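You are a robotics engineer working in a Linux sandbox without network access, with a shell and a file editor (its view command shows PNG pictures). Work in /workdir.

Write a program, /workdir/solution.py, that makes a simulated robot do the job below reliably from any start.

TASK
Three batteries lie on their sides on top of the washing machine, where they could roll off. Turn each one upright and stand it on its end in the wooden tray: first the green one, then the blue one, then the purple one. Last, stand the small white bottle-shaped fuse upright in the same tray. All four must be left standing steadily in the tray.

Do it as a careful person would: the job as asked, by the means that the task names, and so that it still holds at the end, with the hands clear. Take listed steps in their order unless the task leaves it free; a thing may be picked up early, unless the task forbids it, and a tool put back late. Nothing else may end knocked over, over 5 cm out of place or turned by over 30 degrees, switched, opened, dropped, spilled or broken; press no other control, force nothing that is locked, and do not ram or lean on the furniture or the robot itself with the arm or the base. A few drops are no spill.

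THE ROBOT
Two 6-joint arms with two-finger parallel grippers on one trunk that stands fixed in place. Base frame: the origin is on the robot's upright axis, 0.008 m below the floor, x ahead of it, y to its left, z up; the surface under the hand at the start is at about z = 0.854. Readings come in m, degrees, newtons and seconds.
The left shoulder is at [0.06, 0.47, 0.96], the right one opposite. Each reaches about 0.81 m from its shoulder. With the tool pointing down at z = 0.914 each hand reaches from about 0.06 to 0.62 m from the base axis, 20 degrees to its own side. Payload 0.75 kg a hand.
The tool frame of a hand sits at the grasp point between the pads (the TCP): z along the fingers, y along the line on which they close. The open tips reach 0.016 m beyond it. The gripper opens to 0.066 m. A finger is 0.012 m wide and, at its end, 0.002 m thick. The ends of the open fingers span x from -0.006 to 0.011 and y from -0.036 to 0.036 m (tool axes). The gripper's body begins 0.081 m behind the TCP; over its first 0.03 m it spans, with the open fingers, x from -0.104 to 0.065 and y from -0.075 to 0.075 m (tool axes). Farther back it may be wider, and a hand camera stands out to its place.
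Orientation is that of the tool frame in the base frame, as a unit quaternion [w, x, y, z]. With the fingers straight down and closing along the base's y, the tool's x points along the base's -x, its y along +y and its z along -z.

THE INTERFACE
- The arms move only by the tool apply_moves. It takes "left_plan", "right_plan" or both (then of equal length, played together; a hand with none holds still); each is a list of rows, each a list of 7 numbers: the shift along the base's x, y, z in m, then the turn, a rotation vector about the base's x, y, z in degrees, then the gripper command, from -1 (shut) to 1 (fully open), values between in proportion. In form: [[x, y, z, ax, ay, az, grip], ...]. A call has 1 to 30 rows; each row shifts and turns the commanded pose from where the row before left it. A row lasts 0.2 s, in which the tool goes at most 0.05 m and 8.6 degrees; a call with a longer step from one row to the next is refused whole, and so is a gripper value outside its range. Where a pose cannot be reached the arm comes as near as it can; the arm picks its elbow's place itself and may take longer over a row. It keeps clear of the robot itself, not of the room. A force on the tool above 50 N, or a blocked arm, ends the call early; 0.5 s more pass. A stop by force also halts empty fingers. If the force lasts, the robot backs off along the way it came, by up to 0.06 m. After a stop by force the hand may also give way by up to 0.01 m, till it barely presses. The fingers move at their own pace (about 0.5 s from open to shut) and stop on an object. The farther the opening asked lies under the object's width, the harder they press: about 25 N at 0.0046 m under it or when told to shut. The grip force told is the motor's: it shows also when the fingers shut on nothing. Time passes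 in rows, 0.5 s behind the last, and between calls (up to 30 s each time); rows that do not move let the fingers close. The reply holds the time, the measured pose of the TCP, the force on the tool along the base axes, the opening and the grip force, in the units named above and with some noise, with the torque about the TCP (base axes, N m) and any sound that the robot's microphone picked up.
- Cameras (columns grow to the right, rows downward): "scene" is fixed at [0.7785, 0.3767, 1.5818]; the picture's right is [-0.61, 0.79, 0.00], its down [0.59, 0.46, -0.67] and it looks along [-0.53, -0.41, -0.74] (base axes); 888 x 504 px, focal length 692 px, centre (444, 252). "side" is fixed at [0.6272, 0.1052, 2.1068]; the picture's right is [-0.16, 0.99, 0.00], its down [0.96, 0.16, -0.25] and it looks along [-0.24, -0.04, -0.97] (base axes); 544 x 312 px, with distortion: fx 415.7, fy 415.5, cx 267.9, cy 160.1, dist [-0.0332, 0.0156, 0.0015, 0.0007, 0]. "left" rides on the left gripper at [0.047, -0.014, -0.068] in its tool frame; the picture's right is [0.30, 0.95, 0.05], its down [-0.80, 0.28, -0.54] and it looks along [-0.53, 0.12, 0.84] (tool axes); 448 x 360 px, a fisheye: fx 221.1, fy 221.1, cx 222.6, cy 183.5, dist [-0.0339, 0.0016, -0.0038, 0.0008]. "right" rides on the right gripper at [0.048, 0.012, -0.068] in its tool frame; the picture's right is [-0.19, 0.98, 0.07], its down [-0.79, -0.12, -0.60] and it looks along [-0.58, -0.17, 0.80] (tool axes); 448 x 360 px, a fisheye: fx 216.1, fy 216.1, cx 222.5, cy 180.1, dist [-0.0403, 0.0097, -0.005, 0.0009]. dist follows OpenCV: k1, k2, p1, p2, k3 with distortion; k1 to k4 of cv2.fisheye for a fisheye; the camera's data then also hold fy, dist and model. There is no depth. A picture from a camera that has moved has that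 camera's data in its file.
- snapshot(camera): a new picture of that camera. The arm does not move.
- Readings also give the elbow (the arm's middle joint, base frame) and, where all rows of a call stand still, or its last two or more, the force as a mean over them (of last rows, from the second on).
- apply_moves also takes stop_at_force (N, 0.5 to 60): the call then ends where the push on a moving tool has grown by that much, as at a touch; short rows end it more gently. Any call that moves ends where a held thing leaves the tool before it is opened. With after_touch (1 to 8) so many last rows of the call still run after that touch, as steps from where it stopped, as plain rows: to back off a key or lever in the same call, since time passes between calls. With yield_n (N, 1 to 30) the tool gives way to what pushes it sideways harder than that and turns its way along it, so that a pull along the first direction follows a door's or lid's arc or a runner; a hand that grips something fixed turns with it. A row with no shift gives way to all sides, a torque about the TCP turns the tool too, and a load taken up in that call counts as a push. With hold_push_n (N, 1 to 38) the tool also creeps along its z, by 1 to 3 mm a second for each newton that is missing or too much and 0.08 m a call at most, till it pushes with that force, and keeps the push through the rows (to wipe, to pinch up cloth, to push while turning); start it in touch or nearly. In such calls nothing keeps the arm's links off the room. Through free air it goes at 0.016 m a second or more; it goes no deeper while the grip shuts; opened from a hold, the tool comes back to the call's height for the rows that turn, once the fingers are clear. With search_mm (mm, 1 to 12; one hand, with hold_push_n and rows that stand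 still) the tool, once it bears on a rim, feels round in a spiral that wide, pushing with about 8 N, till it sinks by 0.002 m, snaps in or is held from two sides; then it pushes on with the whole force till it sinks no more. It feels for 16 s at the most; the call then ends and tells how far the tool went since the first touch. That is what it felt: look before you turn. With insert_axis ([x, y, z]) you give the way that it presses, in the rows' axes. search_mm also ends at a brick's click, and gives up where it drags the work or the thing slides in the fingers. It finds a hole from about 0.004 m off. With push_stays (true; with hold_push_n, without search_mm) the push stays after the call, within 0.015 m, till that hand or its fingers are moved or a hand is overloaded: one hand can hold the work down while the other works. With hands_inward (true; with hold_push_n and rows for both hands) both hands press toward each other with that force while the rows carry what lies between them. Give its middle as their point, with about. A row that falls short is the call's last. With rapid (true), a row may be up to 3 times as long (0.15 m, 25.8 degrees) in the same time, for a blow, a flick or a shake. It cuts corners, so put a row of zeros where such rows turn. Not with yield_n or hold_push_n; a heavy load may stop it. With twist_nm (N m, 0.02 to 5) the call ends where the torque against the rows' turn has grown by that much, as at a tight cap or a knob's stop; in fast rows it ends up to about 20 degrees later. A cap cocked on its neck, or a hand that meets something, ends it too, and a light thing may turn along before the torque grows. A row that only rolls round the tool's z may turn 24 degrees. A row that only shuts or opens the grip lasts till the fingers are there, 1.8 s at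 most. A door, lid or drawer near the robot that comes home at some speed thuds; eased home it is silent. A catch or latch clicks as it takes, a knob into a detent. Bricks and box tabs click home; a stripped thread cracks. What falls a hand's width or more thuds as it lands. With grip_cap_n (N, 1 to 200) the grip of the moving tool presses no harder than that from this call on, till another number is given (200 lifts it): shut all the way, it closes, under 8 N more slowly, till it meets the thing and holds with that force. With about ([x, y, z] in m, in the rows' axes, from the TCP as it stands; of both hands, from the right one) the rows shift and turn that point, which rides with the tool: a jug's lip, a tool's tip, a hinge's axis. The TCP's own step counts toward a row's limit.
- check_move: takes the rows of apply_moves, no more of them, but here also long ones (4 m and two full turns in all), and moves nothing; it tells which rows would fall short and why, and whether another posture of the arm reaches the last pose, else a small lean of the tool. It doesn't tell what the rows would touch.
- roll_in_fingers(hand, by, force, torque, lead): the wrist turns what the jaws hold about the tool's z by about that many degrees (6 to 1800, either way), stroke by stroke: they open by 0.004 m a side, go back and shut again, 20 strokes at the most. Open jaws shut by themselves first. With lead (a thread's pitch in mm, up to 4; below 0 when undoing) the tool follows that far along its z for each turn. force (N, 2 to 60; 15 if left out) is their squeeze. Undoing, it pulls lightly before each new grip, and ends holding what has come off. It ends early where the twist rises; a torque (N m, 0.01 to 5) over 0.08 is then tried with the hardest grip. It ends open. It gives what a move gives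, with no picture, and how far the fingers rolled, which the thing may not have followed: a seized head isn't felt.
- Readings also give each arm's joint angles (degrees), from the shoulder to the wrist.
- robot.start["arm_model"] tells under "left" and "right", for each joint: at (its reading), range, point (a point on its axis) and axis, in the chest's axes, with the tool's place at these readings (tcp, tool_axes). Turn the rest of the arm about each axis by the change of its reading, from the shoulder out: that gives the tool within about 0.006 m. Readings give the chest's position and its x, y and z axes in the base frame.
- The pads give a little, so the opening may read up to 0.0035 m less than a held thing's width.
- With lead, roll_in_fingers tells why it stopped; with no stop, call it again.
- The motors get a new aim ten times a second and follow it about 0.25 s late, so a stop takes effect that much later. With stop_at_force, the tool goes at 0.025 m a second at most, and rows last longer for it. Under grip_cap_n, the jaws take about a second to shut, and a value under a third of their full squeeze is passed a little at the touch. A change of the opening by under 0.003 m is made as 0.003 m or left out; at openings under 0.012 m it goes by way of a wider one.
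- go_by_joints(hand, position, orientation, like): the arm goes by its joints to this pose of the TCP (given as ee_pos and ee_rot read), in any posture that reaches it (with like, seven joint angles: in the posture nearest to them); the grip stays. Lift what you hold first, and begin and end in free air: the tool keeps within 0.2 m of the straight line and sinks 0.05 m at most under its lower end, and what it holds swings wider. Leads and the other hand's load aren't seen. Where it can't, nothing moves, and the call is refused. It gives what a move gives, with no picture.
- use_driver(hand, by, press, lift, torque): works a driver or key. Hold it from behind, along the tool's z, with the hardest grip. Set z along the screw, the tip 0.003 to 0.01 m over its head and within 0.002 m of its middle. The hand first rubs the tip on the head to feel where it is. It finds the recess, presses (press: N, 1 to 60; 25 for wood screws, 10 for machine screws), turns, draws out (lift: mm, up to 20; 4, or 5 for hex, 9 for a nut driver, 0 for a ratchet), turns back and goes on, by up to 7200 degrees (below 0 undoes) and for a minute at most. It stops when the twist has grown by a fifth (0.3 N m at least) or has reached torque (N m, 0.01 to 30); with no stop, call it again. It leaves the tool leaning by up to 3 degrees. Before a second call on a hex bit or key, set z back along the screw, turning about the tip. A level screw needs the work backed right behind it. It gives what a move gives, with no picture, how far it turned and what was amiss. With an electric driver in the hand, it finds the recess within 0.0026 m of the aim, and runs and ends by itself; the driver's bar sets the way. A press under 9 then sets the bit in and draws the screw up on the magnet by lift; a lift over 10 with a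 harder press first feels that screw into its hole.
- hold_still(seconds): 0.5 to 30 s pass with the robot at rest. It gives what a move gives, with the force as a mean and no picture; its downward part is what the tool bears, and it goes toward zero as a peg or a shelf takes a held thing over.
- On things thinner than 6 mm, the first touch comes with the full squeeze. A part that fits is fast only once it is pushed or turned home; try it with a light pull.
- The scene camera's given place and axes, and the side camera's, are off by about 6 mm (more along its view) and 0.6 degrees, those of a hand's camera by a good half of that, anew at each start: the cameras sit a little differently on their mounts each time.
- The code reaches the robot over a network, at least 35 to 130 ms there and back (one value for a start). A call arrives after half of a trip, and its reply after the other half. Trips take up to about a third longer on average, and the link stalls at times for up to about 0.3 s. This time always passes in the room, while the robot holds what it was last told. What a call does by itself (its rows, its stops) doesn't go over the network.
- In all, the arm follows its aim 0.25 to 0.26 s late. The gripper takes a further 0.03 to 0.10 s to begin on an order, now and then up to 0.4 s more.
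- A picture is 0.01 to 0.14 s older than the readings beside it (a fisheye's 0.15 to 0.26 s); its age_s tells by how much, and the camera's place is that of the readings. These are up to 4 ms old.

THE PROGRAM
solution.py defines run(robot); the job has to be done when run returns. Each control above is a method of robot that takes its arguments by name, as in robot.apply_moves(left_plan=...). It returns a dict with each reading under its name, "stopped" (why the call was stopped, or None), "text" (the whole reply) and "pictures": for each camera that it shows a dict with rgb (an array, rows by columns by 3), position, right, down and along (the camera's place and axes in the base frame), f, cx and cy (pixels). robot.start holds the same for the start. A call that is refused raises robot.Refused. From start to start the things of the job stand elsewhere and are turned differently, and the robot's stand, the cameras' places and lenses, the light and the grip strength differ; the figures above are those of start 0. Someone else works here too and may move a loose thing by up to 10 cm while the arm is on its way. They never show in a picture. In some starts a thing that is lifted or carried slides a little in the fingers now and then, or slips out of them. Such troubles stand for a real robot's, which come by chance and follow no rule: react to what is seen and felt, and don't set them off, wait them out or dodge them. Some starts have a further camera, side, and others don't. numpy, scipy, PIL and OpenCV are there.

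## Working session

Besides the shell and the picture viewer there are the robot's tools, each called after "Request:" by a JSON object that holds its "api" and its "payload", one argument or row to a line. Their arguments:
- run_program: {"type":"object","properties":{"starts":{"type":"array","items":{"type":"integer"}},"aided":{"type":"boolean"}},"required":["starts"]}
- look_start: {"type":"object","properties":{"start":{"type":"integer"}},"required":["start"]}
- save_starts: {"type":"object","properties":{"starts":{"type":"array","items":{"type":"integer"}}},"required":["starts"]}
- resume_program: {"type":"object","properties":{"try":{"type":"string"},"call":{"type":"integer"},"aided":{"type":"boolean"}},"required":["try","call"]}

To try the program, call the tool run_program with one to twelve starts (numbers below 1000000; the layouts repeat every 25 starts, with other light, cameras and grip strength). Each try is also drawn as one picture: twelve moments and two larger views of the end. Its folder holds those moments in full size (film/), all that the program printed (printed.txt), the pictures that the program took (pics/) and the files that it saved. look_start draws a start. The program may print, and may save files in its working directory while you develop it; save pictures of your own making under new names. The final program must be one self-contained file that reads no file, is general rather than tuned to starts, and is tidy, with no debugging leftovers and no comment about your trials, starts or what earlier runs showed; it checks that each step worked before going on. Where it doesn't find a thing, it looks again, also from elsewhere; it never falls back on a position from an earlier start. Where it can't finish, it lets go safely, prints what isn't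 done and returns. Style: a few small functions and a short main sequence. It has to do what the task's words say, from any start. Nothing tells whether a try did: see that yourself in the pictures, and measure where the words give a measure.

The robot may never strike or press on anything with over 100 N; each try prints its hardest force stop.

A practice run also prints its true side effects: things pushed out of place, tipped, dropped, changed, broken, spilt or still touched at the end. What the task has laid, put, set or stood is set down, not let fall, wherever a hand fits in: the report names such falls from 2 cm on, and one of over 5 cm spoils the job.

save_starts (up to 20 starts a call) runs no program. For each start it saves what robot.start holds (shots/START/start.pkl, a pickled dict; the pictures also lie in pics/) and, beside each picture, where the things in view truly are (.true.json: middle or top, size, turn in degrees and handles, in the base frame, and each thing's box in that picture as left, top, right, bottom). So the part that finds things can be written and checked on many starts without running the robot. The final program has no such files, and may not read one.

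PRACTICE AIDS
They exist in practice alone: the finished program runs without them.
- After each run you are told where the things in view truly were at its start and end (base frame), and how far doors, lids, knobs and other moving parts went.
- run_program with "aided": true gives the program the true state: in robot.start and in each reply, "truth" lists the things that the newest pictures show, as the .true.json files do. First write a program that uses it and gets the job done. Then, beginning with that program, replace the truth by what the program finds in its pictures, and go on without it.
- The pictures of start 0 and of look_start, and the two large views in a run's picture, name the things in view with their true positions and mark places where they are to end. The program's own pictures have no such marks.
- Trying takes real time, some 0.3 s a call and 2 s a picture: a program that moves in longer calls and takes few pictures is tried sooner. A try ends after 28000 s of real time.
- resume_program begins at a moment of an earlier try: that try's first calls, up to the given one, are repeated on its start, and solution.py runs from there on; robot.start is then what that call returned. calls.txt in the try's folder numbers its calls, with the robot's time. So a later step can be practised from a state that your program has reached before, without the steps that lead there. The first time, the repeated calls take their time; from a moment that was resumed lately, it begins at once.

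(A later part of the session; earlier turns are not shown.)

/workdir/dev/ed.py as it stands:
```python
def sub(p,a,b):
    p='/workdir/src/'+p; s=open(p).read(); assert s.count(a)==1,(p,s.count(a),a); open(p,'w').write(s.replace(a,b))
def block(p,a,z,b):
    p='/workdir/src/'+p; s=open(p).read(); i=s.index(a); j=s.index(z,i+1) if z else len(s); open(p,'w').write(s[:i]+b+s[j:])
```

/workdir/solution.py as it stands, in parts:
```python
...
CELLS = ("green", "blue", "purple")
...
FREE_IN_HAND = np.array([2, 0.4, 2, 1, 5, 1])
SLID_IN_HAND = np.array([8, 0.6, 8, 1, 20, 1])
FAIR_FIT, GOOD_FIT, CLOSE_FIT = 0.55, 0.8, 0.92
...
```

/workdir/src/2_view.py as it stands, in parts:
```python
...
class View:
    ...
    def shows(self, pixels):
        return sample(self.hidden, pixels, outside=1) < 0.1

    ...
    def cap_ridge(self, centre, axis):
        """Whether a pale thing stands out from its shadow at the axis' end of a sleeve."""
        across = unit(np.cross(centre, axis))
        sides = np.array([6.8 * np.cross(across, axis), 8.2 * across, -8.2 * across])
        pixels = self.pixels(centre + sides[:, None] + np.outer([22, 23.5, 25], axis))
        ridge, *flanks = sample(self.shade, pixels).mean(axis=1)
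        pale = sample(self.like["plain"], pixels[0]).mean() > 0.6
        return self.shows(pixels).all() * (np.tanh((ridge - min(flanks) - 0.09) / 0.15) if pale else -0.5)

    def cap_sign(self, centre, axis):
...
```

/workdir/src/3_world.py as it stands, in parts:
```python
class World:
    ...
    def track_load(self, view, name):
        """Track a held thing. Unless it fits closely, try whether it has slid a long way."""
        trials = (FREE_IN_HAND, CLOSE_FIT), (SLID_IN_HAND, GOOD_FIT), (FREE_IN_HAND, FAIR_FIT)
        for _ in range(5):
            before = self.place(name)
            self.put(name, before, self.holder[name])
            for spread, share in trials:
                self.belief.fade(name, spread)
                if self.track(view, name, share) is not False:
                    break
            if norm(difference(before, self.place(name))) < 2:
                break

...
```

```bash
cd /workdir && awk '/MOVE fuse/{f=1} f' runs/022_start201/trace.txt | cut -c1-240 | grep -v "travel level" | head -120
```

```text
MOVE fuse right cost 10 tilt 38 -> [537.0 10.0]T open 35
    pick/travel r rows 11 err [-2.0 -2.0 1.2] [0.9 1.7 0.1]
#75 t=304 right pick fin 33/35 fin 13/25
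#76 t=304 scene pick/check_others
#77 t=304 side pick/check_others fus 31/48
    pick/settle r rows 6 err [0.4 0.2 4.3] [0.2 -0.3 -0.0]
    pick/settle r rows 1 err [0.3 0.4 -0.1] [-0.0 -0.0 -0.0]
#78 t=310 right pick fus 40/48
    pick/settle r rows 4 err [0.6 -0.4 -0.9] [-0.2 -0.0 -0.1]
    gap 20.5
#79 t=313 right check_load fus 23/29 fus 25/30 fus 23/29 fus 23/28 fus 24/28 fus 24/29 fus 27/29
    in hand [-1.4 -0.9 21.1] pivot -131.6 skew -0.4 gap 20.5 at [500.1 -89.0 869.3] tilt 10.5
>> Setback - fuse: has slid in the fingers
    recover/rise_to r rows 6 err [-1.2 -0.4 -6.9] [-0.3 0.8 0.0]
    survey/park/travel l rows 5 err [0.4 -0.8 -0.1] [-0.3 -0.2 -0.1]
#80 t=318 scene survey
#81 t=318 side survey
#82 t=318 left survey fin 31/31 fin 33/34
#83 t=318 right survey tra 142/160 tra 152/160 tra 118/122 tra 44/61 pur 0/48 pur 0/48 pur 21/21
SURVEY top 855.0 tray [546.9 38.6] 160U s0.0 green [609.8 44.4] 21U s9.8 blue [556.4 67.7] 19U s9.6 purple [514.8 71.8] 14U s0.0 fuse [497.7 -89.8] 67U s0.0 missing ['green', 'blue'] clutter 257 spots 63
   offsets [-0.6 -0.0 0.1 1.6 -0.1 2.7] [-0.7 -0.4 0.7 2.1 -1.0 -1.2] sizes [-0.9 -0.9 -0.4 0.1 -0.1]
#84 t=318 right check_load fus 21/30 fus 25/29 fus 27/30 fus 26/29 fus 26/29 fus 24/29 fus 24/29 fus 26/29
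    in hand [2.8 -0.2 17.5] pivot -142.6 skew 0.3 gap 20.5 at [495.5 -94.7 897.0] tilt 0.6
>> Setback - fuse: has slid in the fingers
    survey/park/travel l rows 5 err [2.0 2.8 -5.6] [1.0 0.7 0.1]
#85 t=322 scene survey
#86 t=322 side survey
#87 t=322 left survey fin 32/32 fin 33/34
#88 t=322 right survey tra 143/160 tra 152/160 tra 145/153 tra 44/61 blu 0/25 blu 0/48 blu 39/48 blu 0/48 pur 0/48 pur 0/48 pur 23/39
SURVEY top 855.1 tray [546.8 38.5] 160U s0.0 green [609.7 44.5] 18U s9.8 blue [557.0 67.9] 16U s9.6 purple [509.5 79.2] 14U s0.0 fuse [495.4 -94.7] 21U s0.0 missing ['green'] clutter 257 spots 63
   offsets [-0.6 -0.0 0.1 1.6 -0.1 2.7] [-0.7 -0.4 0.7 2.1 -1.0 -1.1] sizes [-0.9 -0.8 -0.4 0.2 -0.1]
#89 t=322 right check_load fus 25/30 fus 25/30
    in hand [3.1 -0.1 16.8] pivot -144.1 skew 0.4 gap 20.5 at [495.1 -95.3 897.3] tilt 1.3
    set_down/travel r rows 6 err [4.9 2.1 2.9] [-0.1 -0.6 -0.2]
#90 t=326 right set_down/check_load fus 26/29 fus 27/28 fus 27/28
    in hand [4.7 -0.0 14.7] pivot -151.8 skew 0.3 gap 20.5 at [540.9 9.9 935.3] tilt 7.8 tra 96/114
#91 t=326 scene set_down/check_others
#92 t=326 side set_down/check_others
    set_down/settle r rows 6 err [-1.0 -1.5 7.2] [0.5 -0.8 -0.0]
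    set_down/settle r rows 1 err [-1.9 -1.6 -6.3] [-0.6 0.6 -0.2]
    set_down/settle r rows 2 err [-0.5 0.2 -1.0] [-0.3 0.4 0.3]
#93 t=331 right set_down/check_load fus 13/29 fus 18/31 fus 13/29
    in hand [4.7 -0.0 14.7] pivot -151.8 skew 0.3 gap 20.5 at [530.0 5.0 886.6] tilt 0.5 tra 86/103
    set_down/touch_down r rows 8 err [0.5 2.5 4.2] [1.1 -0.4 -0.3]
    set_down/touch_down r rows 2 err [0.0 0.2 2.5] [0.1 -0.2 0.1]
    early 1.7
#94 t=338 right set_down
    survey/park/rise_to r rows 9 err [-2.5 -0.2 -7.2] [-0.7 1.0 0.5]
    survey/park/travel r rows 14 err [2.7 2.8 16.8] [-0.2 -2.9 -0.3]
#95 t=349 scene survey
#96 t=349 side survey
#97 t=349 left survey fin 32/32 fin 33/34
#98 t=349 right survey fin 32/35 fin 29/32 tra 141/160 tra 148/160 tra 134/156 tra 122/130 gre 0/48 gre 0/48 gre 7/48 gre 40/48 blu 0/48 blu 0/48 blu 41/48 pur 13/48 pur 0/48 pur 26/35 fus 42/48 fus 39/48 fus 39/48 fus 21/30
SURVEY top 855.1 tray [548.6 41.7] 161U s0.0 green [611.6 47.4] 12U s9.8 blue [557.5 71.2] 9U s9.6 purple [502.6 88.3] 7U s0.0 fuse [531.7 8.6] -16U s0.0 missing [] clutter 257 spots 63
   offsets [-0.6 -0.0 0.1 1.6 -0.1 2.7] [-0.7 -0.4 0.7 2.1 -0.9 -1.2] sizes [-0.9 -0.7 -0.4 0.2 -0.1]
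```

```bash
cd /workdir/dev && sed -n 1,40p show.py && python3 show.py 022_start201 3 1 78 79 84 90 93 94
```

```text
from lib import *
# show.py run cols scale idx...
S=snaps(sys.argv[1]); I=list(map(int,sys.argv[4:])); ims=[]
for i in I:
    e=S[i]; w=world_of(e); v=w.view(e['camera'],e['picture']); ims.append(overlay(w,v,e['picture']['rgb'],float(sys.argv[3])))
mont(ims,int(sys.argv[2]),'/workdir/pics/a.png',1,I)
```

View /workdir/pics/a.png

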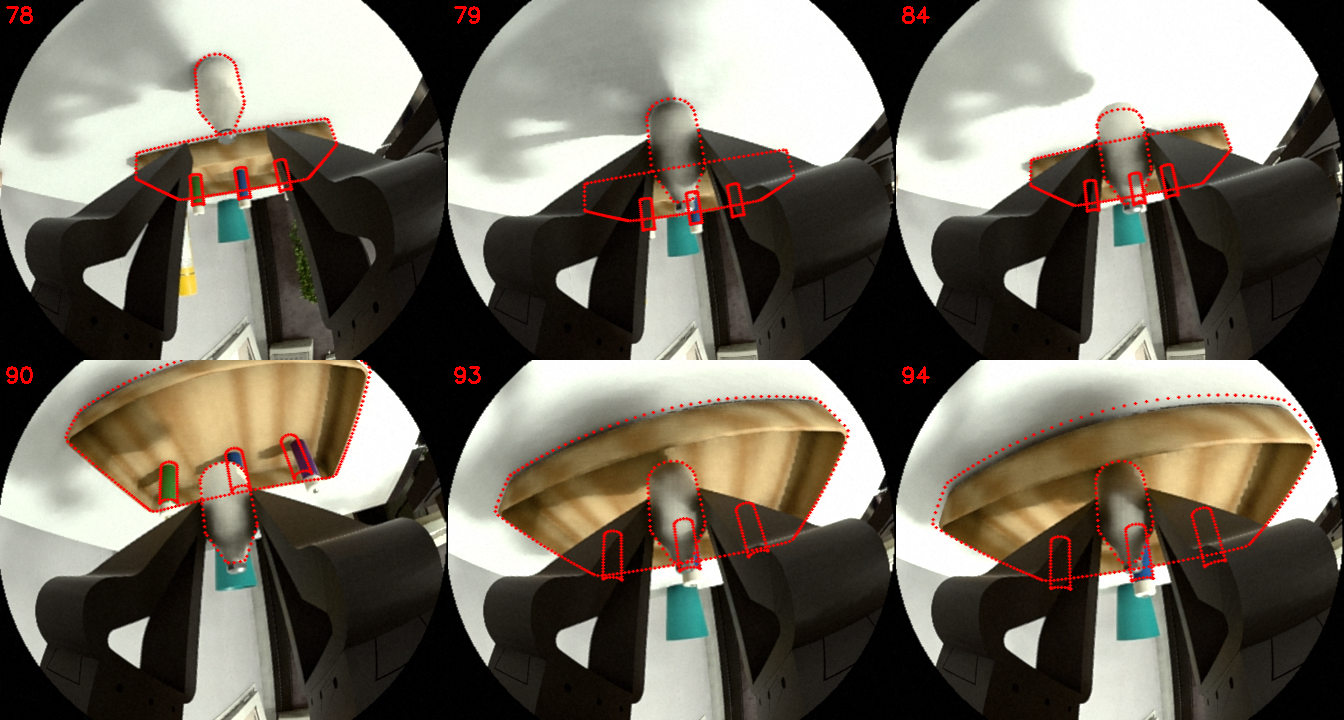

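```bash
cd /workdir && for f in runs/0{12,15,19,21,22}_*/trace.txt; do echo -n "$(dirname $f | sed 's/runs\///'): "; awk '/^MOVE/{f=($2=="fuse"); if(f) printf "[tilt %s] ", $7} f && /in hand/{gsub(/[\[\]]/,""); printf "(%s,%s,%s) ", $3,$5,$7} f && /early/{printf "early %s ", $2}' $f; echo; done 2>/dev/null | cut -c1-200; diff <(sed -n '/def check_load/,/return view/p' keep/v3.py) <(sed -n '/def check_load/,/return view/p' keep/v4.py)
```

```text
012_start100: [tilt 30] (0.4,15.2,-151.7) (-0.3,15.5,-151.9) (-0.3,15.5,-151.9) early -0.6 
012_start101: [tilt 38] (4.0,15.8,-142.4) (4.4,15.7,-142.0) (4.3,15.6,-141.9) early -0.0 
012_start102: [tilt 30] (4.3,16.0,-150.0) (4.0,17.6,-152.1) (4.0,17.6,-152.1) early 0.2 
012_start103: [tilt 45] (3.0,15.7,-135.1) (3.1,16.2,-135.7) (3.0,16.3,-135.8) early -0.8 
012_start104: [tilt 30] (2.8,15.9,-150.1) (2.9,16.9,-150.6) (2.9,16.9,-150.6) early 0.9 
012_start105: [tilt 30] (1.6,16.7,-151.1) (1.6,16.7,-151.1) (1.6,16.7,-151.1) early 0.4 
012_start106: [tilt 30] (2.6,16.5,-151.0) (2.4,16.8,-151.7) (2.4,16.8,-151.6) early -0.3 
012_start107: [tilt 30] (4.3,15.2,-148.7) (4.7,16.3,-149.3) (4.7,16.3,-149.3) early 0.7 
012_start108: [tilt 38] (3.5,15.8,-142.3) (3.0,15.9,-142.7) (3.0,15.9,-142.8) early -0.6 
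012_start124: [tilt 38] (3.9,17.6,-143.7) (4.8,17.3,-143.0) (4.9,17.1,-142.8) early -0.2 
015_start109: [tilt 30] (4.9,16.0,-149.9) (4.8,16.9,-150.4) (4.8,16.9,-150.4) early 0.2 
015_start110: [tilt 30] (4.0,16.4,-150.2) (3.8,17.7,-151.1) (3.8,17.6,-151.1) early 3.0 
015_start111: [tilt 30] (2.2,14.4,-151.6) (2.2,14.4,-151.6) (2.2,14.4,-151.6) early 3.9 
015_start112: [tilt 45] (1.3,13.3,-136.2) (1.4,13.6,-137.5) (1.4,13.8,-138.7) early 0.3 [tilt 30] (4.1,17.5,-148.9) (4.1,17.5,-148.9) (4.1,17.5,-148.9) early 0.8 
015_start113: [tilt 38] (0.7,17.3,-148.0) (1.5,16.8,-145.9) (1.4,16.9,-145.0) early -0.2 [tilt 38] (4.5,18.3,-142.9) (4.4,19.1,-144.5) (1.6,19.6,-147.5) early -0.5 
015_start114: [tilt 30] (3.8,16.6,-149.8) (3.6,17.4,-150.9) (3.6,17.5,-151.0) early -0.4 
015_start115: [tilt 38] (5.1,16.0,-141.9) (5.4,16.4,-142.1) (5.4,16.4,-142.0) early -0.2 
015_start116: [tilt 30] (2.1,15.4,-151.1) (2.1,15.4,-151.1) (2.1,15.4,-151.1) early 0.4 
015_start117: [tilt 30] (3.5,16.5,-150.3) (3.5,16.5,-150.8) (-0.3,14.5,-151.4) early 3.2 
015_start118: [tilt 30] (6.1,18.0,-148.6) (4.7,18.3,-153.5) (4.7,18.3,-153.5) early 0.1 
015_start119: [tilt 38] (2.8,16.8,-141.9) (2.7,17.5,-142.4) (2.7,17.5,-142.4) early -0.0 
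015_start120: [tilt 30] (3.8,18.5,-151.0) (3.7,18.9,-152.2) (3.7,18.9,-152.2) early -0.9 
019_start201: [tilt 38] (1.8,15.0,-143.3) (1.6,14.9,-143.7) (1.7,14.9,-143.6) early -1.3 
019_start203: [tilt 45] (3.7,15.3,-134.1) (2.1,17.0,-135.7) (2.1,17.0,-135.7) early -0.8 
021_start201: 
021_start209: [tilt 30] (4.4,15.9,-152.6) (4.7,16.0,-151.7) (4.7,16.0,-151.7) early 0.3 
021_start210: [tilt 30] (3.0,16.9,-150.4) (3.0,17.6,-153.7) (3.1,17.5,-153.5) early 1.0 
021_start211: [tilt 30] (1.8,17.1,-151.1) (1.9,17.8,-151.0) (1.9,17.8,-151.1) early 1.8 
021_start212: [tilt 45] (1.4,18.9,-136.6) (3.3,17.2,-136.8) (3.3,17.1,-136.7) early 1.5 
021_start213: [tilt 38] (4.2,16.7,-143.5) (4.2,17.2,-143.6) (4.1,17.7,-143.7) (4.1,17.5,-143.2) (4.2,17.4,-143.0) early -0.4 
021_start214: [tilt 30] (3.4,20.4,-149.2) (3.6,20.5,-150.1) (2.7,19.3,-148.9) early 0.1 
021_start215: [tilt 38] (3.2,16.5,-141.6) (2.6,17.0,-142.5) (2.5,17.1,-142.6) early -0.2 
021_start216: [tilt 30] (4.5,19.8,-151.1) (4.5,20.1,-150.9) (4.3,20.3,-150.9) early -0.1 
021_start217: 
021_start228: [tilt 45] [tilt 45] (3.1,15.9,-136.2) (3.1,16.3,-136.5) (3.1,16.3,-136.5) early -0.7 
021_start253: [tilt 45] (3.6,17.5,-134.8) (3.8,18.2,-135.9) (3.2,18.1,-134.8) early -1.6 
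022_start201: [tilt 38] (-1.4,21.1,-131.6) (2.8,17.5,-142.6) (3.1,16.8,-144.1) (4.7,14.7,-151.8) (4.7,14.7,-151.8) early 1.7 
022_start217: [tilt 30] (1.2,16.7,-151.4) (1.4,17.1,-151.0) (1.5,16.6,-151.3) early -0.4 
6,11c6,9
<         for _ in range(3):
<             before = world.place(name)
<             world.put(name, before, hand)
<             world.track(view, name)
<             if norm(difference(before, world.place(name))) < 3:
<                 break
---
>         before = moved(world.place(name), world.body(name))
>         world.track_load(view, name)
>         if norm(moved(world.place(name), world.body(name)) - before, axis=1).max() > 7:
>             raise Setback(f"{name}: has slid in the fingers")
```

```bash
cd /workdir/dev && python3 - <<'EOF'
from ed import *
sub('3_world.py','''        """Track a held thing. Unless it fits closely, try whether it has slid a long way."""
        trials = (FREE_IN_HAND, CLOSE_FIT), (SLID_IN_HAND, GOOD_FIT), (FREE_IN_HAND, FAIR_FIT)
''','''        """Track a held thing. Unless a battery fits closely, try whether it has slid a long way."""
        trials = [(FREE_IN_HAND, CLOSE_FIT), (SLID_IN_HAND, GOOD_FIT)] if name in CELLS else []
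''')
sub('3_world.py','''            for spread, share in trials:
''','''            for spread, share in (*trials, (FREE_IN_HAND, FAIR_FIT)):
''')
EOF
cd /workdir && sed -n '/def track_load/,/def weigh_ends/p' src/3_world.py && cat dev/build.py && python3 dev/build.py /workdir/solution.py && wc -l solution.py && awk 'length>105{print FILENAME": "FNR": "length}' solution.py; grep -n "DEBUG\|open(\|pickle" solution.py; python3 -m pyflakes solution.py 2>&1 | head; python3 -c "import solution"
```

```text
    def track_load(self, view, name):
        """Track a held thing. Unless a battery fits closely, try whether it has slid a long way."""
        trials = [(FREE_IN_HAND, CLOSE_FIT), (SLID_IN_HAND, GOOD_FIT)] if name in CELLS else []
        for _ in range(5):
            before = self.place(name)
            self.put(name, before, self.holder[name])
            for spread, share in (*trials, (FREE_IN_HAND, FAIR_FIT)):
                self.belief.fade(name, spread)
                if self.track(view, name, share) is not False:
                    break
            if norm(difference(before, self.place(name))) < 2:
                break

    def weigh_ends(self, view, name):
import sys,glob,re
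final=len(sys.argv)>1
s=''.join(open(f).read() for f in sorted(glob.glob('/workdir/src/[0-%d]*.py'%(8 if final else 9))))
if final: s=re.sub(r'\n *DEBUG\(.*','',s)
open(sys.argv[1] if final else '/workdir/solution.py','w').write(s); print(len(s.split('\n')),'lines')
compile(s,'solution','exec')
1137 lines
1136 solution.py
solution.py: 364: 106
python3.13: No module named pyflakes
```

```bash
cd /workdir && sed -n 360,365p solution.py && cd dev && python3 - <<'EOF'
from ed import *
sub('2_view.py','''        return self.shows(pixels).all() * (np.tanh((ridge - min(flanks) - 0.09) / 0.15) if pale else -0.5)
''','''        sign = np.tanh((ridge - min(flanks) - 0.09) / 0.15) if pale else -0.5
        return sign * self.shows(pixels).all()
''')
EOF
cd /workdir && python3 dev/build.py /workdir/solution.py && cp solution.py keep/v5.py && rm -rf keep/src6 && cp -r src keep/src6 && awk 'length>105' solution.py | wc -l && grep -c DEBUG solution.py; python3 -c "import solution"
```

```text
        sides = np.array([6.8 * np.cross(across, axis), 8.2 * across, -8.2 * across])
        pixels = self.pixels(centre + sides[:, None] + np.outer([22, 23.5, 25], axis))
        ridge, *flanks = sample(self.shade, pixels).mean(axis=1)
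        pale = sample(self.like["plain"], pixels[0]).mean() > 0.6
        return self.shows(pixels).all() * (np.tanh((ridge - min(flanks) - 0.09) / 0.15) if pale else -0.5)

1138 lines
0
0
```

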